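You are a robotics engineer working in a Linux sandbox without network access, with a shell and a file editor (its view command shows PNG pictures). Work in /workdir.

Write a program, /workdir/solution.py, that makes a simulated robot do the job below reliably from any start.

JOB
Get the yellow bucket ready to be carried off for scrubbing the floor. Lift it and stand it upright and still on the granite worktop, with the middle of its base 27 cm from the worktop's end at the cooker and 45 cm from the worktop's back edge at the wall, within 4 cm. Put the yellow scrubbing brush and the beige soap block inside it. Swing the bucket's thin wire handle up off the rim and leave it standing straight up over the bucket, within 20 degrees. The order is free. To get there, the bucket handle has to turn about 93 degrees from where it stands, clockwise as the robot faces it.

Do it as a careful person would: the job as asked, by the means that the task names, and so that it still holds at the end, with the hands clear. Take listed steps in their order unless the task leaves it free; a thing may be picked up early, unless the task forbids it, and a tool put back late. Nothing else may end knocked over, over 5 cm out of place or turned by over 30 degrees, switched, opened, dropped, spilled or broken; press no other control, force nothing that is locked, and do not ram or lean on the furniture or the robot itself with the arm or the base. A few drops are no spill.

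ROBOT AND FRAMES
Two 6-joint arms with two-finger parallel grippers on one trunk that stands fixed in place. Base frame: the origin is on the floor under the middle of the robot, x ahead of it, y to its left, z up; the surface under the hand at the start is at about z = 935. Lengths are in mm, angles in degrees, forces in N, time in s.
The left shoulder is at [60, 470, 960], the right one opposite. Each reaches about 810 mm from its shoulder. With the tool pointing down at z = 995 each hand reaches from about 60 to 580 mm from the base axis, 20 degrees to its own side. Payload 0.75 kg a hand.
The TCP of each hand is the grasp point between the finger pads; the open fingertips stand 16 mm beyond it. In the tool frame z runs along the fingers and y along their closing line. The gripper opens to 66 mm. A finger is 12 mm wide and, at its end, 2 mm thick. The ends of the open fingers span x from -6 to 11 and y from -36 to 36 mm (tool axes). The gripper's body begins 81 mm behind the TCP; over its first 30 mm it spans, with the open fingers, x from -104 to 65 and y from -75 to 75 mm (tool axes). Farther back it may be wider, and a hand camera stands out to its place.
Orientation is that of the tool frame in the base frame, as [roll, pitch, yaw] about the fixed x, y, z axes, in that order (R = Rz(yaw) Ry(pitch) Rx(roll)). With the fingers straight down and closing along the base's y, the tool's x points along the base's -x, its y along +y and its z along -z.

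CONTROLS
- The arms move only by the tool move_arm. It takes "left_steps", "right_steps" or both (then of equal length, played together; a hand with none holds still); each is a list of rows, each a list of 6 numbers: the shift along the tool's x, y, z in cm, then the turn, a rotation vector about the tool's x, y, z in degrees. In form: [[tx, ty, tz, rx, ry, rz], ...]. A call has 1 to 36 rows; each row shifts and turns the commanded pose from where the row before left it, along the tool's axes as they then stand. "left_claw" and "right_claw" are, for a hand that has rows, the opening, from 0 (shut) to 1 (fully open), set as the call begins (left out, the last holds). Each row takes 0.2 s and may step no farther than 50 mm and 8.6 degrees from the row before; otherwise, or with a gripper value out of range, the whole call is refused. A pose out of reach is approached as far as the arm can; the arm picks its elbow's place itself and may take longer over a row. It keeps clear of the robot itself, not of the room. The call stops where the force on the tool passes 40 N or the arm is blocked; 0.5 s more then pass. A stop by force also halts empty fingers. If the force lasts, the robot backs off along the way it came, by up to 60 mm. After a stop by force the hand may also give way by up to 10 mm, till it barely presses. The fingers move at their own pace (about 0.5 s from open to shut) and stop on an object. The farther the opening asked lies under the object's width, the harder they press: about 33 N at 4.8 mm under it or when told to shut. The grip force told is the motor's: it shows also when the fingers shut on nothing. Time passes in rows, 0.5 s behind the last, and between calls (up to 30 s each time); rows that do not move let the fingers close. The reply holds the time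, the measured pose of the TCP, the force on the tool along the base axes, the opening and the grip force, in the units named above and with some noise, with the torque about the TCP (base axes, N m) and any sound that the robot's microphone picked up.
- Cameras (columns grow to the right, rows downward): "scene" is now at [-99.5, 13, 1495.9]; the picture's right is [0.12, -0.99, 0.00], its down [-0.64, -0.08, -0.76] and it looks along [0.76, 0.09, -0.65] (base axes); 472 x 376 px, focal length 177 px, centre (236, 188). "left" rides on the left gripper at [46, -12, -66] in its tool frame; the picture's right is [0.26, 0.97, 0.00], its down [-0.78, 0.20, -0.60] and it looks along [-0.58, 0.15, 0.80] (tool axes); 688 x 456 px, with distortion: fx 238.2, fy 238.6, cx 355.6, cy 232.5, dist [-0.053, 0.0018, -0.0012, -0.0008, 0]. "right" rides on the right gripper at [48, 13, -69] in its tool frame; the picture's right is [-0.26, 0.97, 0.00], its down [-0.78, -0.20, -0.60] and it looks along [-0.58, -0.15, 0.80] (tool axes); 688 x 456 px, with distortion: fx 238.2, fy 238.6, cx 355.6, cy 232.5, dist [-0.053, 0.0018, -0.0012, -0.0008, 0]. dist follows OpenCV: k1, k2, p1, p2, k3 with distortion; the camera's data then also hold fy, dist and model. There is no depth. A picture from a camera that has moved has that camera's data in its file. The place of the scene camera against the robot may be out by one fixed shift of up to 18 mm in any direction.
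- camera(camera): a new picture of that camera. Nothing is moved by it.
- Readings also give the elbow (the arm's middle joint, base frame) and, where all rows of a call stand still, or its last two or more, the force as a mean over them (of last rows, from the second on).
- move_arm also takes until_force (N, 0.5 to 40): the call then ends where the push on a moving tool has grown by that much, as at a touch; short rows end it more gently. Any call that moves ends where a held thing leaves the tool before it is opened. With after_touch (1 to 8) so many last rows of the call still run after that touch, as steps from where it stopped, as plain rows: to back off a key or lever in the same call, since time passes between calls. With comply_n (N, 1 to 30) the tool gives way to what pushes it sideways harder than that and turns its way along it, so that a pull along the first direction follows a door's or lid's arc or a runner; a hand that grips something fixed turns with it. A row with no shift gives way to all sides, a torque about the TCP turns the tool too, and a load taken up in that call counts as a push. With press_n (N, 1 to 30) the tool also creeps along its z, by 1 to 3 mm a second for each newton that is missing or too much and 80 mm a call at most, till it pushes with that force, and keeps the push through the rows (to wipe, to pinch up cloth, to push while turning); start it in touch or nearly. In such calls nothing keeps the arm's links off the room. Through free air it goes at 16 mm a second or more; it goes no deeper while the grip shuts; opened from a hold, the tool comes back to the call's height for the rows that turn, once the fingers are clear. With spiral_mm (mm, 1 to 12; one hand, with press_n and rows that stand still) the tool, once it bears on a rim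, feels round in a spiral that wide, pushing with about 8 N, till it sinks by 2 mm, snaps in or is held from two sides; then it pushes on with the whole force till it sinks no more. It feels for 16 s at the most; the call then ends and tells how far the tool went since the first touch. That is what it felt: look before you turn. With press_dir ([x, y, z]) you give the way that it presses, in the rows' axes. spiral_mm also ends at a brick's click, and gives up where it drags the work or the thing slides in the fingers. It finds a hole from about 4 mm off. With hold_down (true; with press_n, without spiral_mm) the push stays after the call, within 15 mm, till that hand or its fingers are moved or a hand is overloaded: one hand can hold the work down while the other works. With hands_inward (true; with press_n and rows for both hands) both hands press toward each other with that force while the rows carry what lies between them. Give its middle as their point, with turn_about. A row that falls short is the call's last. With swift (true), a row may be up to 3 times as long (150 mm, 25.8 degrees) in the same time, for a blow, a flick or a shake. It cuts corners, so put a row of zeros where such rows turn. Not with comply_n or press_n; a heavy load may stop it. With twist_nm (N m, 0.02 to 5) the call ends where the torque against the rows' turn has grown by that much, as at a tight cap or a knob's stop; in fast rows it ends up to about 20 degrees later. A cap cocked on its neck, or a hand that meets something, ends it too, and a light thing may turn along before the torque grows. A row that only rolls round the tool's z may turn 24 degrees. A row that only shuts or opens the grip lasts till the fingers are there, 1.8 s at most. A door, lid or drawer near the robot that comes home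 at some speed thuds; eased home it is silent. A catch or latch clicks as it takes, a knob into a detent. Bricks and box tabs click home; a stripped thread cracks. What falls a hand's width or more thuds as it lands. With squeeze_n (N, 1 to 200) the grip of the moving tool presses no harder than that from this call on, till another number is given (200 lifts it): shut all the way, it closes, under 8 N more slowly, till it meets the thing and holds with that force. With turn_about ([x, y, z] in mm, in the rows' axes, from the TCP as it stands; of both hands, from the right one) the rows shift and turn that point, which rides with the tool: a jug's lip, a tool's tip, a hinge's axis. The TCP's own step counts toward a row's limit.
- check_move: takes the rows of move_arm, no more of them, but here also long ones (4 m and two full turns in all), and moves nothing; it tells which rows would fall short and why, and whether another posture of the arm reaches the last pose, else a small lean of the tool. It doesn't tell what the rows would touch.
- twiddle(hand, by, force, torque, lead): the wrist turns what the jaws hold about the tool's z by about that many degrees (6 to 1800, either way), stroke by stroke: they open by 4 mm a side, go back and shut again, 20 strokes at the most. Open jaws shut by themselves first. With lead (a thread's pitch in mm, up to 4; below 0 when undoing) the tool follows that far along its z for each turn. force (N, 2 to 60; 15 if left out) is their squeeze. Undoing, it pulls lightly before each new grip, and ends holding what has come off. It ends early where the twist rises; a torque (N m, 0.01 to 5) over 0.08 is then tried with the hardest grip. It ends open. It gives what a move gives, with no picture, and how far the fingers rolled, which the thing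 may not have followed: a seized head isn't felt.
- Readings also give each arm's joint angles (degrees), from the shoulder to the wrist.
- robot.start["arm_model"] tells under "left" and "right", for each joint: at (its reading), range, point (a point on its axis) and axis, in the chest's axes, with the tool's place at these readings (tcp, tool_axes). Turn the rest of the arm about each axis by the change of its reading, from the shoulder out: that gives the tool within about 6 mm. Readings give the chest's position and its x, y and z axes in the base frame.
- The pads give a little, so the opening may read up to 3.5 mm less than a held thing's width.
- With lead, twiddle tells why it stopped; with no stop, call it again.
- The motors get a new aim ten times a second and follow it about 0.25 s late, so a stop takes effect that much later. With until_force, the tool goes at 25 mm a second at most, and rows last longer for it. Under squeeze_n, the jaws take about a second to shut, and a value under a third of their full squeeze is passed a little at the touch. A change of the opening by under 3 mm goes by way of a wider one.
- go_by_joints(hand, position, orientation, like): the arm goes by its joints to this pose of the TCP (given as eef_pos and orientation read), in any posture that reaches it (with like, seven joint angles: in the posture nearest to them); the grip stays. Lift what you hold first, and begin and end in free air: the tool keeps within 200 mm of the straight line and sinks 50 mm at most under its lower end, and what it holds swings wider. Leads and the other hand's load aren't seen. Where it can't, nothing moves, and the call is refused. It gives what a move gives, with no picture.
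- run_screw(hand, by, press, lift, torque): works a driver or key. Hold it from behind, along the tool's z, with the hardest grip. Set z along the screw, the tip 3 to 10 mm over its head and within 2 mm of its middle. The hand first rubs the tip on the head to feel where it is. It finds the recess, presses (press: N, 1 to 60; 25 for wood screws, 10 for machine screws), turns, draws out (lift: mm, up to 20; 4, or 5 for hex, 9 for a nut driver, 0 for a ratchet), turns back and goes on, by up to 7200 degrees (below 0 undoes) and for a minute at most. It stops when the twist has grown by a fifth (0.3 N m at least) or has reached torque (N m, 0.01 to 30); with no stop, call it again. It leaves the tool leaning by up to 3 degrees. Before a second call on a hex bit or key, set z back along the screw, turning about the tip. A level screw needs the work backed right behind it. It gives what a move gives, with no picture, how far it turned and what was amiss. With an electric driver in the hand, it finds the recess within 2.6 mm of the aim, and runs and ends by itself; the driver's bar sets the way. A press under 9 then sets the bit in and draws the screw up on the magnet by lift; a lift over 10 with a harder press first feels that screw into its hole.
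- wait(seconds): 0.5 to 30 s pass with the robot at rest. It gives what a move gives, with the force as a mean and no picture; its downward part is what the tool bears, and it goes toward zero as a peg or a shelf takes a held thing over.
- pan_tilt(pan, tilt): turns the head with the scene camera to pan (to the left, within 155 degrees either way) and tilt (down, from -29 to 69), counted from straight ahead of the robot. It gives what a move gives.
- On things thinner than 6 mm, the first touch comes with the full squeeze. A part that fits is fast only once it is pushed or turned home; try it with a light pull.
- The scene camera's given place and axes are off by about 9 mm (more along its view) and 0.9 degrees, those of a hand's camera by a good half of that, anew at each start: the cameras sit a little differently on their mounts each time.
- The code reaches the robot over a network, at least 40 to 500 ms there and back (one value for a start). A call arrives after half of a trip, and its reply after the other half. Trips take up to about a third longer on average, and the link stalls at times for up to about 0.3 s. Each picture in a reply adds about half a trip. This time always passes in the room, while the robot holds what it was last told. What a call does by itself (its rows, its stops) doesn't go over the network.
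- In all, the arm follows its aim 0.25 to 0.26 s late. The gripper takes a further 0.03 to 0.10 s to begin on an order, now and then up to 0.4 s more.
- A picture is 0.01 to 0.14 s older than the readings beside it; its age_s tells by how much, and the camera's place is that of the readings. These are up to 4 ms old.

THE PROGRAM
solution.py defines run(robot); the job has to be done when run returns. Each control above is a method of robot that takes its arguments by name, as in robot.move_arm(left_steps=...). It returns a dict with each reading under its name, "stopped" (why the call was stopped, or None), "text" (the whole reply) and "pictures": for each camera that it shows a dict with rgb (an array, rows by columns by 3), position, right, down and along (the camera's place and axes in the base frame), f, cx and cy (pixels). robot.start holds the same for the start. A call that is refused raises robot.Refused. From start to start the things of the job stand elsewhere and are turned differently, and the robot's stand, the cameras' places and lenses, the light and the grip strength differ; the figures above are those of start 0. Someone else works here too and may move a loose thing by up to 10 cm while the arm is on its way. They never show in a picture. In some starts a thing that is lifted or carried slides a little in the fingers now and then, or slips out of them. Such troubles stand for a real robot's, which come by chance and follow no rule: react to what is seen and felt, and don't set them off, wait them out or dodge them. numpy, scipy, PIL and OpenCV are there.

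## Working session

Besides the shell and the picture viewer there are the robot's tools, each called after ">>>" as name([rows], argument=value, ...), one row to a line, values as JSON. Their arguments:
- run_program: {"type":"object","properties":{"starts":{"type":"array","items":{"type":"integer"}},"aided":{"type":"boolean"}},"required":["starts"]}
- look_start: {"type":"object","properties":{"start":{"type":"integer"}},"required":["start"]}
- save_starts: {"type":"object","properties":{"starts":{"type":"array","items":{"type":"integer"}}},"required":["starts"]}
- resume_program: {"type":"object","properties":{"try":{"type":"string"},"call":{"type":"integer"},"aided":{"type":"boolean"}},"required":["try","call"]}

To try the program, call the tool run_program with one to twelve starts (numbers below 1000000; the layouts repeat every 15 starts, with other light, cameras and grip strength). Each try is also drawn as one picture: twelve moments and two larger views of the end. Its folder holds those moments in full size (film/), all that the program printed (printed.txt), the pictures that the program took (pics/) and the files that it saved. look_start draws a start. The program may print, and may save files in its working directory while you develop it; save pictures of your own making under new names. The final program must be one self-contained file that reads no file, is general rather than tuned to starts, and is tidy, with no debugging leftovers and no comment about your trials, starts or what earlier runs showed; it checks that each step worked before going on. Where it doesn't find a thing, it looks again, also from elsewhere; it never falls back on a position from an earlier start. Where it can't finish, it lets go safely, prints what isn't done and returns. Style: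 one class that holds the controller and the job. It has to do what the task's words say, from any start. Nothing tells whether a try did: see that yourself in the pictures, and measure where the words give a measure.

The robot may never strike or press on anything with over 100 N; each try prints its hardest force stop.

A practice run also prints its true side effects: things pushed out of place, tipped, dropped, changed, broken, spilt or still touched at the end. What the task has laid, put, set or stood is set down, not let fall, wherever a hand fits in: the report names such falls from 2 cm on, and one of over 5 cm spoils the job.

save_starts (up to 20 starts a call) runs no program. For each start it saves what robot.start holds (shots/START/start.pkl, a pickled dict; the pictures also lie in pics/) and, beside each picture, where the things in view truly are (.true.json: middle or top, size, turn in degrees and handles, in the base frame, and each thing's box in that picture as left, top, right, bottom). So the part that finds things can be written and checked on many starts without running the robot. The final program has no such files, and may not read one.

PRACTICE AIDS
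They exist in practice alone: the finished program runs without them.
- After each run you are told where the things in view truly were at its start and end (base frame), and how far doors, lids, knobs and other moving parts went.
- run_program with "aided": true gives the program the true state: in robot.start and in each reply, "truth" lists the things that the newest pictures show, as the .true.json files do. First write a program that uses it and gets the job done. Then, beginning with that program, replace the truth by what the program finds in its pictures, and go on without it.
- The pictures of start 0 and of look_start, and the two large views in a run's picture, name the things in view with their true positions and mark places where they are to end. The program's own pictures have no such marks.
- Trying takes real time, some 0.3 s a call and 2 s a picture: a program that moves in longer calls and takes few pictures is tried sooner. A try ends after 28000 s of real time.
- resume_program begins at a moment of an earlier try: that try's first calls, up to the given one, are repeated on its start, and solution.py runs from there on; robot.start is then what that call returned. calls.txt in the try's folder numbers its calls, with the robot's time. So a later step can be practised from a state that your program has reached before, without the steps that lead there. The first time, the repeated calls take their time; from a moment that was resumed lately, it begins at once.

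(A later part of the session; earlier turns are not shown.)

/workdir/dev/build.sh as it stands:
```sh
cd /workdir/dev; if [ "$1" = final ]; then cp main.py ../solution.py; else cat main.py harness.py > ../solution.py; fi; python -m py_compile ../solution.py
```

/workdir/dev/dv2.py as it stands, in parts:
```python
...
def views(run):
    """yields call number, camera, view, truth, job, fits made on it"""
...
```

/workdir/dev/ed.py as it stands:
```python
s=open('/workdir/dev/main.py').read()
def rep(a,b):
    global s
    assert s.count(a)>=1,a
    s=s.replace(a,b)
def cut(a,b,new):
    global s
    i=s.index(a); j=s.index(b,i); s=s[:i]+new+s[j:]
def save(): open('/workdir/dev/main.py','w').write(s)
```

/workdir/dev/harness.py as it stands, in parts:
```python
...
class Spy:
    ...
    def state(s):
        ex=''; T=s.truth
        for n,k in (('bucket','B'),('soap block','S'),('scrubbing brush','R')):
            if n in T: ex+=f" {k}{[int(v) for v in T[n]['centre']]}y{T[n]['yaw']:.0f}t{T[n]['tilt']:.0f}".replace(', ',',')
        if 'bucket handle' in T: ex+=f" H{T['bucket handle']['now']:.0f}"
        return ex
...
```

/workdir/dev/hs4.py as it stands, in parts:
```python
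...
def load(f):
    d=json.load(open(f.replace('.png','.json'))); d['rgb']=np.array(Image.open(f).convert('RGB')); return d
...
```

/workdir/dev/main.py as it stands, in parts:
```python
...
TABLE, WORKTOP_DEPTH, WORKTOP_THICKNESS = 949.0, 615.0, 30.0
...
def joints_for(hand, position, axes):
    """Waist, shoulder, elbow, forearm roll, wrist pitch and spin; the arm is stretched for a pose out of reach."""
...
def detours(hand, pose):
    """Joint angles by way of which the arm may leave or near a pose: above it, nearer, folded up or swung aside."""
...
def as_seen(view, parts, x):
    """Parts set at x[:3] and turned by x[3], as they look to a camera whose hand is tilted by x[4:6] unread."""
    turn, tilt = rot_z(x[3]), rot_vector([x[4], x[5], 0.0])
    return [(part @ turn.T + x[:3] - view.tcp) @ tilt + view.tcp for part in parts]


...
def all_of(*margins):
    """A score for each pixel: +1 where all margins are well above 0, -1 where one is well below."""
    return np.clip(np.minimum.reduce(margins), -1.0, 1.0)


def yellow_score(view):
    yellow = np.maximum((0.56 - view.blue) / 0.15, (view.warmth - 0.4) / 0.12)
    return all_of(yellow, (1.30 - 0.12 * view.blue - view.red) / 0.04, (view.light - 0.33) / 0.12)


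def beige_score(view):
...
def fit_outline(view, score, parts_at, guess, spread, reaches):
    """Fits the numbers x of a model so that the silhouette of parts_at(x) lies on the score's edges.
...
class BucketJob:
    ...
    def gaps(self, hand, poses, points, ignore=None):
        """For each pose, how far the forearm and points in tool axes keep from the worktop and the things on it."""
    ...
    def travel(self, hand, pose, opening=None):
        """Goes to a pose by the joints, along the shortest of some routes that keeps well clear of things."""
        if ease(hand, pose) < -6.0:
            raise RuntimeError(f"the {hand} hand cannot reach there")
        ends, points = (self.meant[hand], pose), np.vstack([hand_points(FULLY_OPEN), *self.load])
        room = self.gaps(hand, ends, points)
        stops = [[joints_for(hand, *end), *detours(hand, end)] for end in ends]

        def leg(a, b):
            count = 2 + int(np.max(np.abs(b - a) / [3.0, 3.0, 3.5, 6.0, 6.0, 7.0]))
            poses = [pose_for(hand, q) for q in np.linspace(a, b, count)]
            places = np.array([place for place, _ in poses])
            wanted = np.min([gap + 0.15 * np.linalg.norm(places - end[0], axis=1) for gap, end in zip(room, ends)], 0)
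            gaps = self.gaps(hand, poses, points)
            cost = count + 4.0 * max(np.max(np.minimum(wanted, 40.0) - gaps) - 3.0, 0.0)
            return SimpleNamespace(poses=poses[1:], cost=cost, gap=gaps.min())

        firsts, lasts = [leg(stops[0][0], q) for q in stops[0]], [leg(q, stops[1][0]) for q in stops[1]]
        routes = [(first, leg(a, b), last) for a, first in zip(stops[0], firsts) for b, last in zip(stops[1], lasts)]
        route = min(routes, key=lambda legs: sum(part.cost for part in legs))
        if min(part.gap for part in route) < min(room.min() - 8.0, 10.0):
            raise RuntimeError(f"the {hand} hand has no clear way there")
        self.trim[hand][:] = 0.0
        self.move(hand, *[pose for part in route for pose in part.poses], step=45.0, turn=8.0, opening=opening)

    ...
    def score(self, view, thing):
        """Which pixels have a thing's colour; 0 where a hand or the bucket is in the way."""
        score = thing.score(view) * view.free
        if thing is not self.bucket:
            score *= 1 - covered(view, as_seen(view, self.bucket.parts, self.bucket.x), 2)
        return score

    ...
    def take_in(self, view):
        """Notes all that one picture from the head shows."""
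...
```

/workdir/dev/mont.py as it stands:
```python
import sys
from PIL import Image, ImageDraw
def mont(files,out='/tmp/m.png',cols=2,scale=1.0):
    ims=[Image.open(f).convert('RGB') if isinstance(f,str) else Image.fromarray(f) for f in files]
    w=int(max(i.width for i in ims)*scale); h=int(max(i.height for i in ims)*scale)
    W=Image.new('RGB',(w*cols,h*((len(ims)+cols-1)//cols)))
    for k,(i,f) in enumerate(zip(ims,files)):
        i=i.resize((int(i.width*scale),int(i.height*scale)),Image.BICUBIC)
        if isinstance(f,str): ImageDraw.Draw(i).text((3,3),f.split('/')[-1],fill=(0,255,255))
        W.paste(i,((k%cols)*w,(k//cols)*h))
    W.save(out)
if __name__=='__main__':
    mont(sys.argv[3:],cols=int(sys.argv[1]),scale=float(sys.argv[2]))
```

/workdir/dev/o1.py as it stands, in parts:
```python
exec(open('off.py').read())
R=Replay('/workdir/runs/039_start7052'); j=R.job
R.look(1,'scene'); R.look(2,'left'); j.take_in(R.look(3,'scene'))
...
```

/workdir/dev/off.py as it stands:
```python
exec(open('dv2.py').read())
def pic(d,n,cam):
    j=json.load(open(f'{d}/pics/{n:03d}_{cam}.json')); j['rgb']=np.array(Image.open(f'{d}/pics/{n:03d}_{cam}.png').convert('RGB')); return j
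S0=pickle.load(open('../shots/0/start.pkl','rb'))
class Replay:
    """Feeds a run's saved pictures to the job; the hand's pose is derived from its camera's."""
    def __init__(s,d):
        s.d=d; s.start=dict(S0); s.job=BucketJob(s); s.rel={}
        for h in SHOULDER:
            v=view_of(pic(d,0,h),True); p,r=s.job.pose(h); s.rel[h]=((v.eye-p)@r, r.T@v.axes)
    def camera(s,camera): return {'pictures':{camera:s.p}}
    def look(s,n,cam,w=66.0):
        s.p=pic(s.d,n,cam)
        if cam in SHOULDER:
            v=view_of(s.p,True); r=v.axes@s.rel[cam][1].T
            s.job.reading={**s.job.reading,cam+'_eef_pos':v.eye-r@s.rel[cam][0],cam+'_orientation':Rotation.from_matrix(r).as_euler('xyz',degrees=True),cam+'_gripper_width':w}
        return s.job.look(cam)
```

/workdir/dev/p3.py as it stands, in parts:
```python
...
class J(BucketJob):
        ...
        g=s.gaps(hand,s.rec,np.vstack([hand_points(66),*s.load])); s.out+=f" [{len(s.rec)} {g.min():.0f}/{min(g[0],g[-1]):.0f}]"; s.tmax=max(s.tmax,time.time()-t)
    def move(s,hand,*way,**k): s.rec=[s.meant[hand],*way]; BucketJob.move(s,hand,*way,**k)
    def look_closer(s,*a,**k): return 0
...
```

View /workdir/dev/m.png

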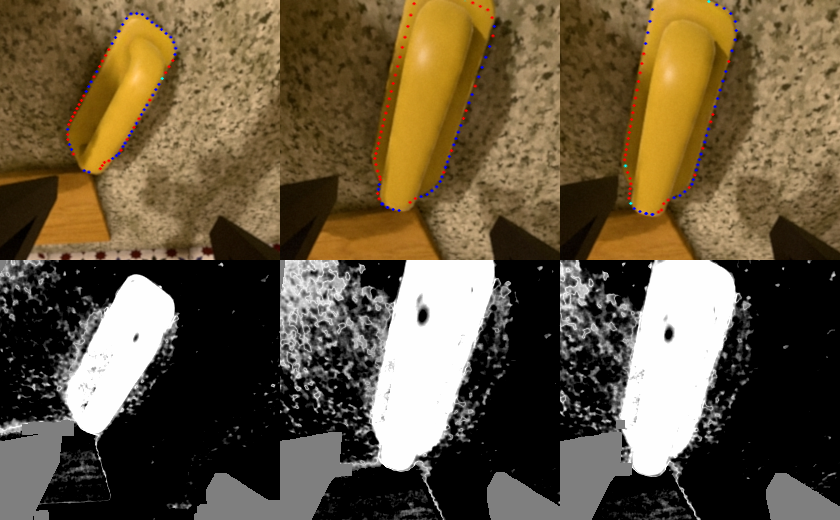

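```bash
cd /workdir/dev && sed -n 15,40p dv2.py; ls -d ../runs/*/ | while read d; do [ -f $d/fits.pkl ] && echo -n "$(basename $d) "; done | cut -c1-1800; nproc
```

```text
def views(run):
    """yields call number, camera, view, truth, job, fits made on it"""
    d=glob.glob(f'/workdir/runs/{run}*')[0]
    L=pickle.load(open(d+'/log.pkl','rb')); F=pickle.load(open(d+'/fits.pkl','rb')); T={}
    j=BucketJob(Fake(L[0][2]))
    for n,(name,k,rep) in enumerate(L):
        if 'left_eef_pos' in rep: j.reading=rep; j.meant={h:j.pose(h) for h in SHOULDER}
        for t in rep.get('truth') or []: T[t['name']]=t
        if name=='camera':
            j.robot.rep=rep; yield n,k['camera'],j.look(k['camera']),dict(T),j,{f[1]:f[2] for f in F if f[0]==n}
def grip_parts_at(angle):
    c=np.vstack([ring(r,z,16) for r,z in ((5.5,-30),(7,-28.5),(7,28.5),(5.5,30))])[:,[0,2,1]]
    return [(c+[0,0,HANDLE_RADIUS])@rot_y(angle).T+[0,0,PIVOT-TABLE]]
Trouble=RuntimeError
008_start0 009_start0 010_start0 011_start0 012_start3 012_start9 013_start2 013_start3 013_start4 013_start9 015_start2 016_start1 016_start3 016_start4 016_start9 017_start1 017_start5 017_start6 017_start7 017_start8 017_start9 018_start10 018_start5 018_start6 018_start7 019_start11 019_start12 019_start13 019_start14 019_start5 019_start9 020_start1005 020_start1021 020_start1037 020_start1053 020_start1069 020_start1087 020_start1103 020_start1122 021_start2 021_start4 021_start9 025_start2 025_start2017 025_start2056 025_start3000 025_start3001 025_start3003 025_start3006 026_start3015 026_start3016 026_start3017 032_start3032 032_start3036 032_start3044 032_start4501 033_start3032 033_start3044 033_start3046 033_start3051 034_start3032 034_start3044 034_start3046 034_start3051 035_start3000 035_start3017 035_start3046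 035_start3051 036_start3003 036_start3017 036_start3046 036_start3051 
2
```

```bash
cd /workdir/dev && cat > o2.py <<'EOF'
exec(open('off.py').read())
import os
from multiprocessing import Pool
def ys(k,top=0.56):
    def f(view):
        limit=top-k*np.maximum(1.0-view.light,0.0)
        yellow=np.maximum((limit-view.blue)/0.15,(view.warmth-0.4)/0.12)
        return all_of(yellow,(1.30-0.12*view.blue-view.red)/0.04,(view.light-0.33)/0.12)
    return f
VAR=[ys(0),ys(0.2),ys(0.35),ys(0.5),ys(0,0.45)]
def ev(j,v,th,x0,tag):
    g=np.random.default_rng(1); guess=x0+np.r_[g.normal(0,3,2),0,g.normal(0,2),0,0]; guess[2]=TABLE; out=[]
    for f in VAR:
        th.score=f; r=fit_outline(v,j.score(v,th),lambda x:as_seen(v,th.parts,x),guess,th.spread,(40,20,10,5,3)); out.append((r.quality,r.x))
    return tag,th.name,np.linalg.norm(v.eye-x0[:3]),out
def one(run):
    res=[]
    try:
        for n,cam,v,T,j,F in views(run):
            if 'bucket' in F: j.bucket.x=F['bucket']
            if cam=='scene' or j.bucket.x is None: continue
            for th in (j.brush,j.bucket):
                if th.name in F and len(F[th.name])==6 and (th is j.brush or n%2):
                    t=T.get('scrubbing brush' if th is j.brush else 'bucket')
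                    res.append(ev(j,v,th,F[th.name],(run,n))+(t and t['centre'],))
    except Exception as e: print(run,repr(e))
    return res
runs=[os.path.basename(os.path.dirname(f)) for f in sorted(glob.glob('../runs/*/fits.pkl')) if f[8:11] in ('018','019','020','021','025','026','032','034','035','036')]
res=sum(Pool(2).map(one,runs,1),[])
pickle.dump(res,open('o2.pkl','wb'))
for name in ('brush','bucket'):
    rs=[r for r in res if r[1]==name]; q=np.array([[o[0] for o in r[3]] for r in rs]); X=np.array([[o[1] for o in r[3]] for r in rs])
    print(name,len(rs))
    for k in range(len(VAR)):
        d=np.linalg.norm(X[:,k,:2]-X[:,0,:2],axis=1)
        print(k,'q pct 1,5,25,50',(np.percentile(q[:,k],[1,5,25,50])*100).round(),'shift pct 50,95,max',np.percentile(d,[50,95,100]))
R=Replay('/workdir/runs/039_start7052'); j=R.job
R.look(1,'scene'); R.look(2,'left'); j.take_in(R.look(3,'scene'))
for n in (43,44,47,49,51,54,67,68,72,73): R.look(n,'left')
j.take_in(R.look(70,'scene'))
for n in (76,78,96,109,126,139):
    r=ev(j,R.look(n,'left'),j.brush,np.r_[573,283,949,325,0,0.],n); print(n,[f"{q:.2f} {x[:3].round()}" for q,x in r[3]])
EOF
time OMP_NUM_THREADS=1 timeout 560 python o2.py
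```

```text
brush 187
0 q pct 1,5,25,50 [55. 67. 77. 86.] shift pct 50,95,max [0. 0. 0.]
1 q pct 1,5,25,50 [68. 75. 87. 91.] shift pct 50,95,max [0.3 1.2 3.2]
2 q pct 1,5,25,50 [64. 78. 89. 93.] shift pct 50,95,max [0.5 2.1 5. ]
3 q pct 1,5,25,50 [64. 73. 87. 94.] shift pct 50,95,max [0.5 3.3 7. ]
4 q pct 1,5,25,50 [64. 72. 84. 89.] shift pct 50,95,max [0.4 1.6 5. ]
bucket 380
0 q pct 1,5,25,50 [47. 55. 68. 74.] shift pct 50,95,max [0. 0. 0.]
1 q pct 1,5,25,50 [50. 57. 69. 76.] shift pct 50,95,max [ 0.4  2.9 17.6]
2 q pct 1,5,25,50 [51. 57. 71. 77.] shift pct 50,95,max [ 0.6  3.8 14.4]
3 q pct 1,5,25,50 [49. 58. 70. 78.] shift pct 50,95,max [ 0.7  4.7 32.1]
4 q pct 1,5,25,50 [48. 56. 68. 76.] shift pct 50,95,max [ 0.6  3.3 15.1]
76 ['0.55 [565. 275. 951.]', '0.77 [564. 273. 951.]', '0.84 [565. 273. 951.]', '0.85 [565. 273. 950.]', '0.77 [564. 273. 951.]']
78 ['0.37 [583. 277. 952.]', '0.49 [578. 280. 954.]', '0.55 [576. 281. 955.]', '0.79 [574. 282. 955.]', '0.45 [579. 279. 953.]']
96 ['0.40 [576. 281. 951.]', '0.64 [574. 281. 957.]', '0.73 [573. 281. 956.]', '0.81 [573. 281. 955.]', '0.59 [573. 281. 956.]']
109 ['0.37 [574. 281. 952.]', '0.57 [573. 282. 955.]', '0.67 [573. 281. 954.]', '0.76 [573. 281. 954.]', '0.53 [573. 281. 954.]']
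126 ['0.36 [577. 281. 955.]', '0.65 [573. 282. 956.]', '0.79 [573. 281. 957.]', '0.77 [573. 281. 954.]', '0.70 [573. 281. 957.]']
139 ['0.34 [584. 276. 951.]', '0.49 [579. 279. 954.]', '0.68 [575. 281. 956.]', '0.80 [573. 281. 955.]', '0.42 [576. 281. 954.]']
real	0m31.071s
user	0m51.624s
sys	0m2.876s
```

```bash
cd /workdir/dev && cat > o3.py <<'EOF'
import pickle,numpy as np,collections
np.set_printoptions(precision=1,suppress=True)
res=pickle.load(open('o2.pkl','rb'))
for name in ('brush','bucket'):
    rs=[r for r in res if r[1]==name and r[4]]
    for k in (0,1,2,3):
        e=np.array([r[3][k][1][:2]-r[4][:2] for r in rs]); d=[np.linalg.norm(e[i]-e[i-1]) for i in range(1,len(rs)) if rs[i][0][0]==rs[i-1][0][0] and rs[i][0][1]-rs[i-1][0][1]<=4]
        print(name,k,len(rs),'err 50/90/max',np.percentile(np.linalg.norm(e,axis=1),[50,90,100]),'step 50/90/max',np.percentile(d,[50,90,100]))
EOF
python o3.py
sed -e 's/^    def move(s,hand,\*way,\*\*k): s.rec=/    def lower_in(s,thing,style):\n        way=s.plan_way_in(thing,*style); o=s.out; s.travel("left",way[0]); s.out=o; c=np.vstack(s.load).mean(0); P=np.array([p+r@c for p,r in s.rec]); i=P[:,0].argmin(); s.out+=f" <{P[0,0]-s.front:.0f} min {P[i,0]-s.front:.0f} z{P[i,2]-TABLE:.0f} n{len(P)} top{P[:,2].max()-TABLE:.0f}>"; s.let_go(66)\n&/' -e '/j.w=15; j.out/,/j.leave_handle/d' p3.py > p4.py; OMP_NUM_THREADS=1 python p4.py | sed 's/\[[^]]*\]//g' | tr -s ' '
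```

```text
brush 0 187 err 50/90/max [ 2.9  5.4 18.7] step 50/90/max [ 1.9  4.8 18.7]
brush 1 187 err 50/90/max [ 3.   5.4 18.5] step 50/90/max [ 1.9  4.5 18.6]
brush 2 187 err 50/90/max [ 3.1  5.8 18.5] step 50/90/max [ 1.9  5.  18.3]
brush 3 187 err 50/90/max [ 3.   6.1 18.6] step 50/90/max [ 1.9  5.7 18.4]
bucket 0 380 err 50/90/max [ 6.9 14.1 41.8] step 50/90/max [ 2.8 11.6 27.4]
bucket 1 380 err 50/90/max [ 6.9 13.6 35. ] step 50/90/max [ 2.8 10.6 27.9]
bucket 2 380 err 50/90/max [ 6.9 13.7 34.7] step 50/90/max [ 2.6 10.6 28. ]
bucket 3 380 err 50/90/max [ 6.9 13.5 37.6] step 50/90/max [ 2.8 10.2 27.9]
0 r l soap <108 min 66 z350 n27 top350> brush <236 min 84 z326 n23 top342> 0.1s
1 r soap <109 min -59 z337 n39 top347> brush <252 min 83 z334 n16 top456> 0.1s
2 r l soap <48 min -38 z337 n27 top363> brush <234 min 41 z446 n22 top446> 0.1s
3 r l soap <43 min -89 z148 n35 top302> brush <191 min 59 z465 n17 top465> 0.1s
4 r l soap <154 min 48 z350 n25 top350> brush <314 min 69 z468 n21 top468> 0.1s
5 l l soap <77 min 46 z350 n28 top350> brush <213 min 74 z467 n19 top467> 0.1s
6 r soap <139 min 84 z276 n30 top395> brush <290 min 85 z335 n22 top342> 0.1s
7 l soap <37 min -1 z337 n34 top342> brush <224 min 73 z446 n19 top446> 0.1s
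8 r l soap <97 min 93 z410 n34 top410> brush <294 min 58 z458 n22 top458> 0.1s
9 r l soap <109 min 91 z406 n25 top406> brush <327 min 77 z450 n20 top450> 0.1s
10 r soap <91 min 91 z69 n32 top411> brush <327 min 85 z339 n20 top464> 0.1s
11 r soap <241 min 62 z351 n31 top351> brush <251 min 80 z338 n19 top465> 0.1s
12 l l soap <57 min 35 z175 n28 top350> brush <256 min 74 z446 n18 top446> 0.1s
13 r soap <59 min -27 z293 n28 top337> brush <212 min 80 z340 n24 top346> 0.1s
14 r l soap <63 min 48 z174 n27 top412> brush <182 min 53 z457 n22 top457> 0.1s
```

```bash
cd /workdir/dev && python - <<'EOF'
exec(open('ed.py').read())
rep('''def yellow_score(view):
    yellow = np.maximum((0.56 - view.blue) / 0.15, (view.warmth - 0.4) / 0.12)
''','''def yellow_score(view):
    """Seen from near by, shaded granite next to a yellow thing is yellowish too; so more is asked in the shade."""
    most_blue = 0.56 - 0.35 * view.by_hand * np.maximum(1.0 - view.light, 0.0)
    yellow = np.maximum((most_blue - view.blue) / 0.15, (view.warmth - 0.4) / 0.12)
''')
rep('''        """Goes to a pose by the joints, along the shortest of some routes that keeps well clear of things."""
''','''        """Goes to a pose by the joints, along the shortest of some routes that keeps well clear of things.

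        What the hand holds is kept over the worktop, away from its front edge."""
''')
rep('''        stops = [[joints_for(hand, *end), *detours(hand, end)] for end in ends]
''','''        stops = [[joints_for(hand, *end), *detours(hand, end)] for end in ends]
        nearest = min(self.front + 90.0, *(place[0] for place, _ in ends)) if self.load else -math.inf
''')
rep('''            return SimpleNamespace(poses=poses[1:], cost=cost, gap=gaps.min())
''','''            cost += 0.4 * max(nearest - places[:, 0].min(), 0.0)
            return SimpleNamespace(poses=poses[1:], cost=cost, gap=gaps.min())
''')
save()
EOF
awk 'length>120' main.py; OMP_NUM_THREADS=1 python p4.py | sed 's/\[[^]]*\]//g' | tr -s ' '
```

```text
0 r l soap <108 min 76 z401 n31 top401> brush <236 min 84 z326 n23 top342> 0.1s
1 r soap <109 min 98 z280 n33 top412> brush <252 min 83 z334 n16 top456> 0.1s
2 r l soap <48 min 37 z160 n35 top401> brush <234 min 71 z331 n22 top340> 0.1s
3 r l soap <43 min 43 z69 n33 top408> brush <191 min 71 z339 n18 top345> 0.1s
4 r l soap <154 min 84 z279 n27 top410> brush <314 min 81 z338 n24 top339> 0.1s
5 l l soap <77 min 77 z69 n32 top411> brush <213 min 85 z336 n21 top344> 0.1s
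6 r soap <139 min 84 z276 n30 top395> brush <290 min 85 z335 n22 top342> 0.1s
7 l soap <37 min 37 z69 n35 top392> brush <224 min 73 z446 n19 top446> 0.1s
8 r l soap <97 min 93 z410 n34 top410> brush <294 min 80 z337 n25 top342> 0.1s
9 r l soap <109 min 91 z406 n25 top406> brush <327 min 89 z320 n21 top342> 0.1s
10 r soap <91 min 91 z69 n32 top411> brush <327 min 85 z339 n20 top464> 0.1s
11 r soap <241 min 90 z283 n32 top414> brush <251 min 80 z338 n19 top465> 0.1s
12 l l soap <57 min 57 z179 n32 top392> brush <256 min 74 z446 n18 top446> 0.1s
13 r soap <59 min 59 z69 n31 top392> brush <212 min 80 z340 n24 top346> 0.1s
14 r l soap <63 min 63 z69 n31 top349> brush <182 min 53 z457 n22 top457> 0.1s
```

```bash
cd /workdir/dev && export OMP_NUM_THREADS=1 && python p3.py > p3.out; grep -c TROUBLE p3.out; python - <<'EOF'
import re
for l in open('/workdir/dev/p3.out'):
    g=[(int(a),int(b)) for a,b in re.findall(r'\[\d+ (-?\d+)/(-?\d+)\]',l)]
    print(l.split()[0],min(g),max(min(b,40)-a for a,b in g),end=' | ')
EOF
echo; timeout 400 python sim.py 100 160 2>&1 | cut -c1-260 | head; cp main.py main_v12.py; bash build.sh final; cmp main.py ../solution.py && echo built
```

```text
0
0 (7, 7) 2 | 1 (7, 7) 12 | 2 (7, 7) 2 | 3 (7, 7) 7 | 4 (7, 7) 0 | 5 (7, 7) 1 | 6 (6, 6) 0 | 7 (7, 7) 0 | 8 (7, 7) 0 | 9 (7, 7) 2 | 10 (7, 7) 0 | 11 (7, 7) 0 | 12 (7, 7) 0 | 13 (7, 7) 0 | 14 (-1, -1) 0 | 
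ok 60 of 60 steps [(4, 17), (5, 22), (6, 18), (7, 2), (8, 1)]
built
```

>>> run_program(starts=[9001,9002,9003,9007,9013,9012,9005,9014])

```text
start 9001: the program ran to its end; ended at 331 s after 162 calls; force stops 0; side effects: none; picture: runs/040_start9001/film.png
truly, at the start (base frame, mm): bucket middle [543.0, -84.0, 1055.0], turned -90.0 degrees; far worktop top [460.0, 170.0, 949.0], turned -90.0 degrees; scrubbing brush middle [543.0, 310.0, 991.0], turned -1.0 degrees; soap block middle [385.0, 255.0, 968.0], turned -176.0 degrees; bucket handle middle [437.0, -85.0, 1139.0], turned to 93.0 degrees (shut 93.0, open -93.0); front left burner knob middle [268.0, -473.0, 832.0], turned to 0.0 degrees (shut 0.0, open 180.0); back left burner knob middle [268.0, -545.0, 832.0], turned to 0.0 degrees (shut 0.0, open 180.0); oven dial middle [268.0, -340.0, 832.0], turned to 0.0 degrees (shut 0.0, open 240.0); cooker glass lid middle [492.0, -675.0, 940.0], turned to -0.0 degrees (shut 0.0, open 90.0); middle burner knob middle [268.0, -618.0, 832.0], turned to 0.0 degrees (shut 0.0, open 180.0); coffee cup middle [692.0, 636.0, 1196.0], turned 71.0 degrees
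truly, at the end (base frame, mm): bucket middle [450.0, 46.0, 1055.0], turned -127.0 degrees; far worktop top [460.0, 170.0, 949.0], turned -90.0 degrees; scrubbing brush middle [456.0, 49.0, 1032.0], turned -53.0 degrees; soap block middle [447.0, 60.0, 971.0], turned 128.0 degrees; bucket handle middle [441.0, 53.0, 1251.0], turned to 6.2 degrees (shut 93.0, open -93.0); front left burner knob middle [268.0, -473.0, 832.0], turned to 0.0 degrees (shut 0.0, open 180.0); back left burner knob middle [268.0, -545.0, 832.0], turned to 0.0 degrees (shut 0.0, open 180.0); oven dial middle [268.0, -340.0, 832.0], turned to 0.0 degrees (shut 0.0, open 240.0); cooker glass lid middle [492.0, -675.0, 940.0], turned to -0.0 degrees (shut 0.0, open 90.0); middle burner knob middle [268.0, -618.0, 832.0], turned to 0.0 degrees (shut 0.0, open 180.0); coffee cup middle [692.0, 636.0, 1196.0], turned 71.0 degrees
truly, parts that move: bucket handle turns from 93 (shut) to -93 (open) degrees: 93 at the start, -0.3 to 93 on the way, 6.2 at the end; front left burner knob turns from 0 (shut) to 180 (open) degrees: 0 at the start, 0 to 0 on the way, 0 at the end; back left burner knob turns from 0 (shut) to 180 (open) degrees: 0 at the start, 0 to 0 on the way, 0 at the end; oven dial turns from 0 (shut) to 240 (open) degrees: 0 at the start, 0 to 0 on the way, 0 at the end; cooker glass lid turns from 0 (shut) to 90 (open) degrees: -0 at the start, -0 to -0 on the way, -0 at the end; middle burner knob turns from 0 (shut) to 180 (open) degrees: 0 at the start, 0 to 0 on the way, 0 at the end; top green drawer slides from 0 (shut) to 390 (open) mm: 0 at the start, 0 to 0 on the way, 0 at the end
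Trying again: the bucket is not where it was
Trying again: the bucket is not where it was
Trying again: the bucket is not where it was
Trying again: the bucket is not where it was
Trying again: the bucket is not where it was
Trying again: the bucket is not where it was
Trying again: the bucket is not where it was
The bucket stands ready.

start 9002: the program ran to its end; ended at 296 s after 124 calls; force stops 0; side effects: none; picture: runs/040_start9002/film.png
truly, at the start (base frame, mm): bucket middle [523.0, -45.0, 1055.0], turned -74.0 degrees; far worktop top [510.0, 170.0, 949.0], turned -90.0 degrees; scrubbing brush middle [579.0, 289.0, 991.0], turned -34.0 degrees; soap block middle [386.0, 355.0, 968.0], turned 180.0 degrees; bucket handle middle [421.0, -74.0, 1139.0], turned to 93.0 degrees (shut 93.0, open -93.0); front left burner knob middle [318.0, -473.0, 832.0], turned to 0.0 degrees (shut 0.0, open 180.0); back left burner knob middle [318.0, -545.0, 832.0], turned to 0.0 degrees (shut 0.0, open 180.0); oven dial middle [318.0, -340.0, 832.0], turned to 0.0 degrees (shut 0.0, open 240.0); middle burner knob middle [318.0, -618.0, 832.0], turned to 0.0 degrees (shut 0.0, open 180.0); cooker glass lid middle [542.0, -675.0, 940.0], turned to -0.0 degrees (shut 0.0, open 90.0); oven light button middle [323.0, -750.0, 850.0], slid to -0.0 (shut 0.0, open 3.0)
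truly, at the end (base frame, mm): bucket middle [505.0, 41.0, 1055.0], turned -117.0 degrees; far worktop top [510.0, 170.0, 949.0], turned -90.0 degrees; scrubbing brush middle [501.0, 42.0, 1032.0], turned -41.0 degrees; soap block middle [497.0, 48.0, 971.0], turned 137.0 degrees; bucket handle middle [499.0, 44.0, 1251.0], turned to 3.2 degrees (shut 93.0, open -93.0); front left burner knob middle [318.0, -473.0, 832.0], turned to 0.0 degrees (shut 0.0, open 180.0); back left burner knob middle [318.0, -545.0, 832.0], turned to 0.0 degrees (shut 0.0, open 180.0); oven dial middle [318.0, -340.0, 832.0], turned to 0.0 degrees (shut 0.0, open 240.0); middle burner knob middle [318.0, -618.0, 832.0], turned to 0.0 degrees (shut 0.0, open 180.0); cooker glass lid middle [542.0, -675.0, 940.0], turned to -0.0 degrees (shut 0.0, open 90.0); oven light button middle [323.0, -750.0, 850.0], slid to -0.0 (shut 0.0, open 3.0)
truly, parts that move: bucket handle turns from 93 (shut) to -93 (open) degrees: 93 at the start, -5 to 93 on the way, 3.2 at the end; front left burner knob turns from 0 (shut) to 180 (open) degrees: 0 at the start, 0 to 0 on the way, 0 at the end; back left burner knob turns from 0 (shut) to 180 (open) degrees: 0 at the start, 0 to 0 on the way, 0 at the end; oven dial turns from 0 (shut) to 240 (open) degrees: 0 at the start, 0 to 0 on the way, 0 at the end; middle burner knob turns from 0 (shut) to 180 (open) degrees: 0 at the start, 0 to 0 on the way, 0 at the end; cooker glass lid turns from 0 (shut) to 90 (open) degrees: -0 at the start, -0 to -0 on the way, -0 at the end; oven light button slides from 0 (shut) to 3 (open) mm: -0 at the start, -0 to -0 on the way, -0 at the end; top green drawer slides from 0 (shut) to 390 (open) mm: 0 at the start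, 0 to 0 on the way, 0 at the end
Trying again: the bucket has been moved
The bucket stands ready.

start 9003: the program ran to its end; ended at 208 s after 117 calls; force stops 0; side effects: none; picture: runs/040_start9003/film.png
truly, at the start (base frame, mm): bucket middle [479.0, -122.0, 1055.0], turned 91.0 degrees; far worktop top [510.0, 170.0, 949.0], turned -90.0 degrees; scrubbing brush middle [527.0, 330.0, 991.0], turned -162.0 degrees; soap block middle [373.0, 265.0, 968.0], turned -164.0 degrees; bucket handle middle [585.0, -121.0, 1139.0], turned to 93.0 degrees (shut 93.0, open -93.0); front left burner knob middle [318.0, -473.0, 832.0], turned to 0.0 degrees (shut 0.0, open 180.0); back left burner knob middle [318.0, -545.0, 832.0], turned to 0.0 degrees (shut 0.0, open 180.0); oven dial middle [318.0, -340.0, 832.0], turned to 0.0 degrees (shut 0.0, open 240.0); middle burner knob middle [318.0, -618.0, 832.0], turned to 0.0 degrees (shut 0.0, open 180.0); cooker glass lid middle [542.0, -675.0, 940.0], turned to -0.0 degrees (shut 0.0, open 90.0); oven light button middle [323.0, -750.0, 850.0], slid to -0.0 (shut 0.0, open 3.0)
truly, at the end (base frame, mm): bucket middle [505.0, 47.0, 1055.0], turned -176.0 degrees; far worktop top [510.0, 170.0, 949.0], turned -90.0 degrees; scrubbing brush middle [500.0, 50.0, 1032.0], turned 144.0 degrees; soap block middle [506.0, 46.0, 971.0], turned 144.0 degrees; bucket handle middle [505.0, 52.0, 1251.0], turned to 2.5 degrees (shut 93.0, open -93.0); front left burner knob middle [318.0, -473.0, 832.0], turned to 0.0 degrees (shut 0.0, open 180.0); back left burner knob middle [318.0, -545.0, 832.0], turned to 0.0 degrees (shut 0.0, open 180.0); oven dial middle [318.0, -340.0, 832.0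], turned to 0.0 degrees (shut 0.0, open 240.0); middle burner knob middle [318.0, -618.0, 832.0], turned to 0.0 degrees (shut 0.0, open 180.0); cooker glass lid middle [542.0, -675.0, 940.0], turned to -0.0 degrees (shut 0.0, open 90.0); oven light button middle [323.0, -750.0, 850.0], slid to -0.0 (shut 0.0, open 3.0)
truly, parts that move: bucket handle turns from 93 (shut) to -93 (open) degrees: 93 at the start, 1.2 to 93 on the way, 2.5 at the end; front left burner knob turns from 0 (shut) to 180 (open) degrees: 0 at the start, 0 to 0 on the way, 0 at the end; back left burner knob turns from 0 (shut) to 180 (open) degrees: 0 at the start, 0 to 0 on the way, 0 at the end; oven dial turns from 0 (shut) to 240 (open) degrees: 0 at the start, 0 to 0 on the way, 0 at the end; middle burner knob turns from 0 (shut) to 180 (open) degrees: 0 at the start, 0 to 0 on the way, 0 at the end; cooker glass lid turns from 0 (shut) to 90 (open) degrees: -0 at the start, -0 to -0 on the way, -0 at the end; oven light button slides from 0 (shut) to 3 (open) mm: -0 at the start, -0 to -0 on the way, -0 at the end; top green drawer slides from 0 (shut) to 390 (open) mm: 0 at the start, 0 to 0 on the way, 0 at the end
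Trying again: no hand can carry the bucket by its rim
The bucket stands ready.

start 9007: the program ran to its end; ended at 216 s after 115 calls; force stops 0; side effects: none; picture: runs/040_start9007/film.png
truly, at the start (base frame, mm): bucket middle [381.0, -35.0, 1055.0], turned 76.0 degrees; far worktop top [460.0, 220.0, 949.0], turned -90.0 degrees; scrubbing brush middle [505.0, 462.0, 991.0], turned 56.0 degrees; soap block middle [314.0, 333.0, 968.0], turned -60.0 degrees; back left burner knob middle [268.0, -495.0, 832.0], turned to 0.0 degrees (shut 0.0, open 180.0); cooker glass lid middle [492.0, -625.0, 940.0], turned to -0.0 degrees (shut 0.0, open 90.0); front left burner knob middle [268.0, -423.0, 832.0], turned to 0.0 degrees (shut 0.0, open 180.0); middle burner knob middle [268.0, -568.0, 832.0], turned to 0.0 degrees (shut 0.0, open 180.0); oven dial middle [268.0, -290.0, 832.0], turned to 0.0 degrees (shut 0.0, open 240.0); coffee cup middle [692.0, 686.0, 1196.0], turned 71.0 degrees
truly, at the end (base frame, mm): bucket middle [454.0, 102.0, 1055.0], turned 170.0 degrees; far worktop top [460.0, 220.0, 949.0], turned -90.0 degrees; scrubbing brush middle [451.0, 100.0, 1032.0], turned -48.0 degrees; soap block middle [447.0, 106.0, 971.0], turned 135.0 degrees; bucket handle middle [453.0, 95.0, 1251.0], turned to -3.9 degrees (shut 93.0, open -93.0); back left burner knob middle [268.0, -495.0, 832.0], turned to 0.0 degrees (shut 0.0, open 180.0); cooker glass lid middle [492.0, -625.0, 940.0], turned to -0.0 degrees (shut 0.0, open 90.0); front left burner knob middle [268.0, -423.0, 832.0], turned to 0.0 degrees (shut 0.0, open 180.0); middle burner knob middle [268.0, -568.0, 832.0], turned to 0.0 degrees (shut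 0.0, open 180.0); oven dial middle [268.0, -290.0, 832.0], turned to 0.0 degrees (shut 0.0, open 240.0); coffee cup middle [692.0, 686.0, 1196.0], turned 71.0 degrees
truly, parts that move: back left burner knob turns from 0 (shut) to 180 (open) degrees: 0 at the start, 0 to 0 on the way, 0 at the end; cooker glass lid turns from 0 (shut) to 90 (open) degrees: -0 at the start, -0 to -0 on the way, -0 at the end; front left burner knob turns from 0 (shut) to 180 (open) degrees: 0 at the start, 0 to 0 on the way, 0 at the end; middle burner knob turns from 0 (shut) to 180 (open) degrees: 0 at the start, 0 to 0 on the way, 0 at the end; oven dial turns from 0 (shut) to 240 (open) degrees: 0 at the start, 0 to 0 on the way, 0 at the end; bucket handle turns from 93 (shut) to -93 (open) degrees: 93 at the start, -3.9 to 93 on the way, -3.9 at the end; top green drawer slides from 0 (shut) to 390 (open) mm: 0 at the start, 0 to 0 on the way, 0 at the end
Trying again: the brush is not where it was
The bucket stands ready.

start 9013: the program ran to its end; ended at 233 s after 114 calls; force stops 0; side effects: none; picture: runs/040_start9013/film.png
truly, at the start (base frame, mm): bucket middle [479.0, -114.0, 1055.0], turned -171.0 degrees; far worktop top [460.0, 170.0, 949.0], turned -90.0 degrees; scrubbing brush middle [491.0, 363.0, 991.0], turned 79.0 degrees; soap block middle [335.0, 333.0, 968.0], turned -179.0 degrees; bucket handle middle [462.0, -9.0, 1139.0], turned to 93.0 degrees (shut 93.0, open -93.0); front left burner knob middle [268.0, -473.0, 832.0], turned to 0.0 degrees (shut 0.0, open 180.0); back left burner knob middle [268.0, -545.0, 832.0], turned to 0.0 degrees (shut 0.0, open 180.0); oven dial middle [268.0, -340.0, 832.0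], turned to 0.0 degrees (shut 0.0, open 240.0); cooker glass lid middle [492.0, -675.0, 940.0], turned to -0.0 degrees (shut 0.0, open 90.0); middle burner knob middle [268.0, -618.0, 832.0], turned to 0.0 degrees (shut 0.0, open 180.0); coffee cup middle [692.0, 636.0, 1196.0], turned 71.0 degrees
truly, at the end (base frame, mm): bucket middle [452.0, 43.0, 1055.0], turned -151.0 degrees; far worktop top [460.0, 170.0, 949.0], turned -90.0 degrees; scrubbing brush middle [449.0, 47.0, 1032.0], turned 142.0 degrees; bucket handle middle [452.0, 43.0, 1251.0], turned to -0.1 degrees (shut 93.0, open -93.0); front left burner knob middle [268.0, -473.0, 832.0], turned to 0.0 degrees (shut 0.0, open 180.0); back left burner knob middle [268.0, -545.0, 832.0], turned to 0.0 degrees (shut 0.0, open 180.0); oven dial middle [268.0, -340.0, 832.0], turned to 0.0 degrees (shut 0.0, open 240.0); cooker glass lid middle [492.0, -675.0, 940.0], turned to -0.0 degrees (shut 0.0, open 90.0); middle burner knob middle [268.0, -618.0, 832.0], turned to 0.0 degrees (shut 0.0, open 180.0); coffee cup middle [692.0, 636.0, 1196.0], turned 71.0 degrees
truly, parts that move: bucket handle turns from 93 (shut) to -93 (open) degrees: 93 at the start, -4.8 to 93 on the way, -0.1 at the end; front left burner knob turns from 0 (shut) to 180 (open) degrees: 0 at the start, 0 to 0 on the way, 0 at the end; back left burner knob turns from 0 (shut) to 180 (open) degrees: 0 at the start, 0 to 0 on the way, 0 at the end; oven dial turns from 0 (shut) to 240 (open) degrees: 0 at the start, 0 to 0 on the way, 0 at the end; cooker glass lid turns from 0 (shut) to 90 (open) degrees: -0 at the start, -0 to -0 on the way, -0 at the end; middle burner knob turns from 0 (shut) to 180 (open) degrees: 0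 at the start, 0 to 0 on the way, 0 at the end; top green drawer slides from 0 (shut) to 390 (open) mm: 0 at the start, 0 to 0 on the way, 0 at the end
Trying again: stopped in row 5 (left hand): the held thing left the tool; the commanded pose is now the measured one
The bucket stands ready.

start 9012: the program ran to its end; ended at 305 s after 149 calls; force stops 1, the hardest at 40 N; side effects: none; picture: runs/040_start9012/film.png
truly, at the start (base frame, mm): bucket middle [476.0, -78.0, 1055.0], turned 8.0 degrees; far worktop top [460.0, 220.0, 949.0], turned -90.0 degrees; scrubbing brush middle [520.0, 409.0, 991.0], turned 161.0 degrees; soap block middle [331.0, 386.0, 968.0], turned -42.0 degrees; bucket handle middle [491.0, -183.0, 1139.0], turned to 93.0 degrees (shut 93.0, open -93.0); cooker glass lid middle [492.0, -625.0, 940.0], turned to -0.0 degrees (shut 0.0, open 90.0); back left burner knob middle [268.0, -495.0, 832.0], turned to 0.0 degrees (shut 0.0, open 180.0); front left burner knob middle [268.0, -423.0, 832.0], turned to 0.0 degrees (shut 0.0, open 180.0); middle burner knob middle [268.0, -568.0, 832.0], turned to 0.0 degrees (shut 0.0, open 180.0); oven dial middle [268.0, -290.0, 832.0], turned to 0.0 degrees (shut 0.0, open 240.0); coffee cup middle [692.0, 686.0, 1196.0], turned 71.0 degrees
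truly, at the end (base frame, mm): bucket middle [453.0, 96.0, 1055.0], turned -117.0 degrees; far worktop top [460.0, 220.0, 949.0], turned -90.0 degrees; scrubbing brush middle [448.0, 95.0, 1032.0], turned 143.0 degrees; soap block middle [449.0, 97.0, 971.0], turned -36.0 degrees; bucket handle middle [454.0, 96.0, 1251.0], turned to -0.4 degrees (shut 93.0, open -93.0); cooker glass lid middle [492.0, -625.0, 940.0], turned to -0.0 degrees (shut 0.0, open 90.0); back left burner knob middle [268.0, -495.0, 832.0], turned to 0.0 degrees (shut 0.0, open 180.0); front left burner knob middle [268.0, -423.0, 832.0], turned to 0.0 degrees (shut 0.0, open 180.0); middle burner knob middle [268.0, -568.0, 832.0], turned to 0.0 degrees (shut 0.0, open 180.0); oven dial middle [268.0, -290.0, 832.0], turned to 0.0 degrees (shut 0.0, open 240.0); coffee cup middle [692.0, 686.0, 1196.0], turned 71.0 degrees
truly, parts that move: bucket handle turns from 93 (shut) to -93 (open) degrees: 93 at the start, -2.9 to 93 on the way, -0.4 at the end; cooker glass lid turns from 0 (shut) to 90 (open) degrees: -0 at the start, -0 to -0 on the way, -0 at the end; back left burner knob turns from 0 (shut) to 180 (open) degrees: 0 at the start, 0 to 0 on the way, 0 at the end; front left burner knob turns from 0 (shut) to 180 (open) degrees: 0 at the start, 0 to 0 on the way, 0 at the end; middle burner knob turns from 0 (shut) to 180 (open) degrees: 0 at the start, 0 to 0 on the way, 0 at the end; oven dial turns from 0 (shut) to 240 (open) degrees: 0 at the start, 0 to 0 on the way, 0 at the end; top green drawer slides from 0 (shut) to 390 (open) mm: 0 at the start, 0 to 0 on the way, 0 at the end
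Trying again: stopped in row 4 (left hand): the force on the tool passed its limit at 40 N (the readings are from after the stop); the commanded pose is now the measured one
Trying again: no hand can carry the bucket by its rim
Trying again: the left hand cannot reach there
The bucket stands ready.

start 9005: the program ran to its end; ended at 239 s after 114 calls; force stops 0; side effects: none; picture: runs/040_start9005/film.png
truly, at the start (base frame, mm): bucket middle [487.0, -47.0, 1055.0], turned 7.0 degrees; far worktop top [510.0, 170.0, 949.0], turned -90.0 degrees; scrubbing brush middle [548.0, 410.0, 991.0], turned 62.0 degrees; soap block middle [406.0, 262.0, 968.0], turned 145.0 degrees; bucket handle middle [500.0, -152.0, 1139.0], turned to 93.0 degrees (shut 93.0, open -93.0); front left burner knob middle [318.0, -473.0, 832.0], turned to 0.0 degrees (shut 0.0, open 180.0); back left burner knob middle [318.0, -545.0, 832.0], turned to 0.0 degrees (shut 0.0, open 180.0); oven dial middle [318.0, -340.0, 832.0], turned to 0.0 degrees (shut 0.0, open 240.0); middle burner knob middle [318.0, -618.0, 832.0], turned to 0.0 degrees (shut 0.0, open 180.0); cooker glass lid middle [542.0, -675.0, 940.0], turned to -0.0 degrees (shut 0.0, open 90.0); oven light button middle [323.0, -750.0, 850.0], slid to -0.0 (shut 0.0, open 3.0)
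truly, at the end (base frame, mm): bucket middle [514.0, 54.0, 1055.0], turned -108.0 degrees; far worktop top [510.0, 170.0, 949.0], turned -90.0 degrees; scrubbing brush middle [506.0, 51.0, 1032.0], turned -67.0 degrees; bucket handle middle [513.0, 54.0, 1251.0], turned to 0.5 degrees (shut 93.0, open -93.0); front left burner knob middle [318.0, -473.0, 832.0], turned to 0.0 degrees (shut 0.0, open 180.0); back left burner knob middle [318.0, -545.0, 832.0], turned to 0.0 degrees (shut 0.0, open 180.0); oven dial middle [318.0, -340.0, 832.0], turned to 0.0 degrees (shut 0.0, open 240.0); middle burner knob middle [318.0, -618.0, 832.0], turned to 0.0 degrees (shut 0.0, open 180.0); cooker glass lid middle [542.0, -675.0, 940.0], turned to -0.0 degrees (shut 0.0, open 90.0); oven light button middle [323.0, -750.0, 850.0], slid to -0.0 (shut 0.0, open 3.0)
truly, parts that move: bucket handle turns from 93 (shut) to -93 (open) degrees: 93 at the start, -3.7 to 93 on the way, 0.5 at the end; front left burner knob turns from 0 (shut) to 180 (open) degrees: 0 at the start, 0 to 0 on the way, 0 at the end; back left burner knob turns from 0 (shut) to 180 (open) degrees: 0 at the start, 0 to 0 on the way, 0 at the end; oven dial turns from 0 (shut) to 240 (open) degrees: 0 at the start, 0 to 0 on the way, 0 at the end; middle burner knob turns from 0 (shut) to 180 (open) degrees: 0 at the start, 0 to 0 on the way, 0 at the end; cooker glass lid turns from 0 (shut) to 90 (open) degrees: -0 at the start, -0 to -0 on the way, -0 at the end; oven light button slides from 0 (shut) to 3 (open) mm: -0 at the start, -0 to -0 on the way, -0 at the end; top green drawer slides from 0 (shut) to 390 (open) mm: 0 at the start, 0 to 0 on the way, 0 at the end
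The bucket stands ready.

start 9014: the program ran to its end; ended at 269 s after 125 calls; force stops 0; side effects: none; picture: runs/040_start9014/film.png
truly, at the start (base frame, mm): bucket middle [480.0, -69.0, 1055.0], turned 90.0 degrees; far worktop top [510.0, 220.0, 949.0], turned -90.0 degrees; scrubbing brush middle [530.0, 324.0, 991.0], turned 20.0 degrees; soap block middle [392.0, 309.0, 968.0], turned 84.0 degrees; back left burner knob middle [318.0, -495.0, 832.0], turned to 0.0 degrees (shut 0.0, open 180.0); front left burner knob middle [318.0, -423.0, 832.0], turned to 0.0 degrees (shut 0.0, open 180.0); middle burner knob middle [318.0, -568.0, 832.0], turned to 0.0 degrees (shut 0.0, open 180.0); cooker glass lid middle [542.0, -625.0, 940.0], turned to -0.0 degrees (shut 0.0, open 90.0); oven dial middle [318.0, -290.0, 832.0], turned to 0.0 degrees (shut 0.0, open 240.0); oven light button middle [323.0, -700.0, 850.0], slid to -0.0 (shut 0.0, open 3.0)
truly, at the end (base frame, mm): bucket middle [509.0, 94.0, 1055.0], turned -156.0 degrees; far worktop top [510.0, 220.0, 949.0], turned -90.0 degrees; scrubbing brush middle [507.0, 99.0, 1032.0], turned -43.0 degrees; soap block middle [492.0, 105.0, 971.0], turned -43.0 degrees; bucket handle middle [506.0, 101.0, 1251.0], turned to 3.8 degrees (shut 93.0, open -93.0); back left burner knob middle [318.0, -495.0, 832.0], turned to 0.0 degrees (shut 0.0, open 180.0); front left burner knob middle [318.0, -423.0, 832.0], turned to 0.0 degrees (shut 0.0, open 180.0); middle burner knob middle [318.0, -568.0, 832.0], turned to 0.0 degrees (shut 0.0, open 180.0); cooker glass lid middle [542.0, -625.0, 940.0], turned to -0.0 degrees (shut 0.0, open 90.0); oven dial middle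 [318.0, -290.0, 832.0], turned to 0.0 degrees (shut 0.0, open 240.0); oven light button middle [323.0, -700.0, 850.0], slid to -0.0 (shut 0.0, open 3.0)
truly, parts that move: back left burner knob turns from 0 (shut) to 180 (open) degrees: 0 at the start, 0 to 0 on the way, 0 at the end; front left burner knob turns from 0 (shut) to 180 (open) degrees: 0 at the start, 0 to 0 on the way, 0 at the end; middle burner knob turns from 0 (shut) to 180 (open) degrees: 0 at the start, 0 to 0 on the way, 0 at the end; cooker glass lid turns from 0 (shut) to 90 (open) degrees: -0 at the start, -0 to -0 on the way, -0 at the end; oven dial turns from 0 (shut) to 240 (open) degrees: 0 at the start, 0 to 0 on the way, 0 at the end; oven light button slides from 0 (shut) to 3 (open) mm: -0 at the start, -0 to -0 on the way, -0 at the end; bucket handle turns from 93 (shut) to -93 (open) degrees: 93 at the start, -2.7 to 93 on the way, 3.8 at the end; top green drawer slides from 0 (shut) to 390 (open) mm: 0 at the start, 0 to 0 on the way, 0 at the end
Trying again: the bucket is not where it was
The bucket stands ready.
```

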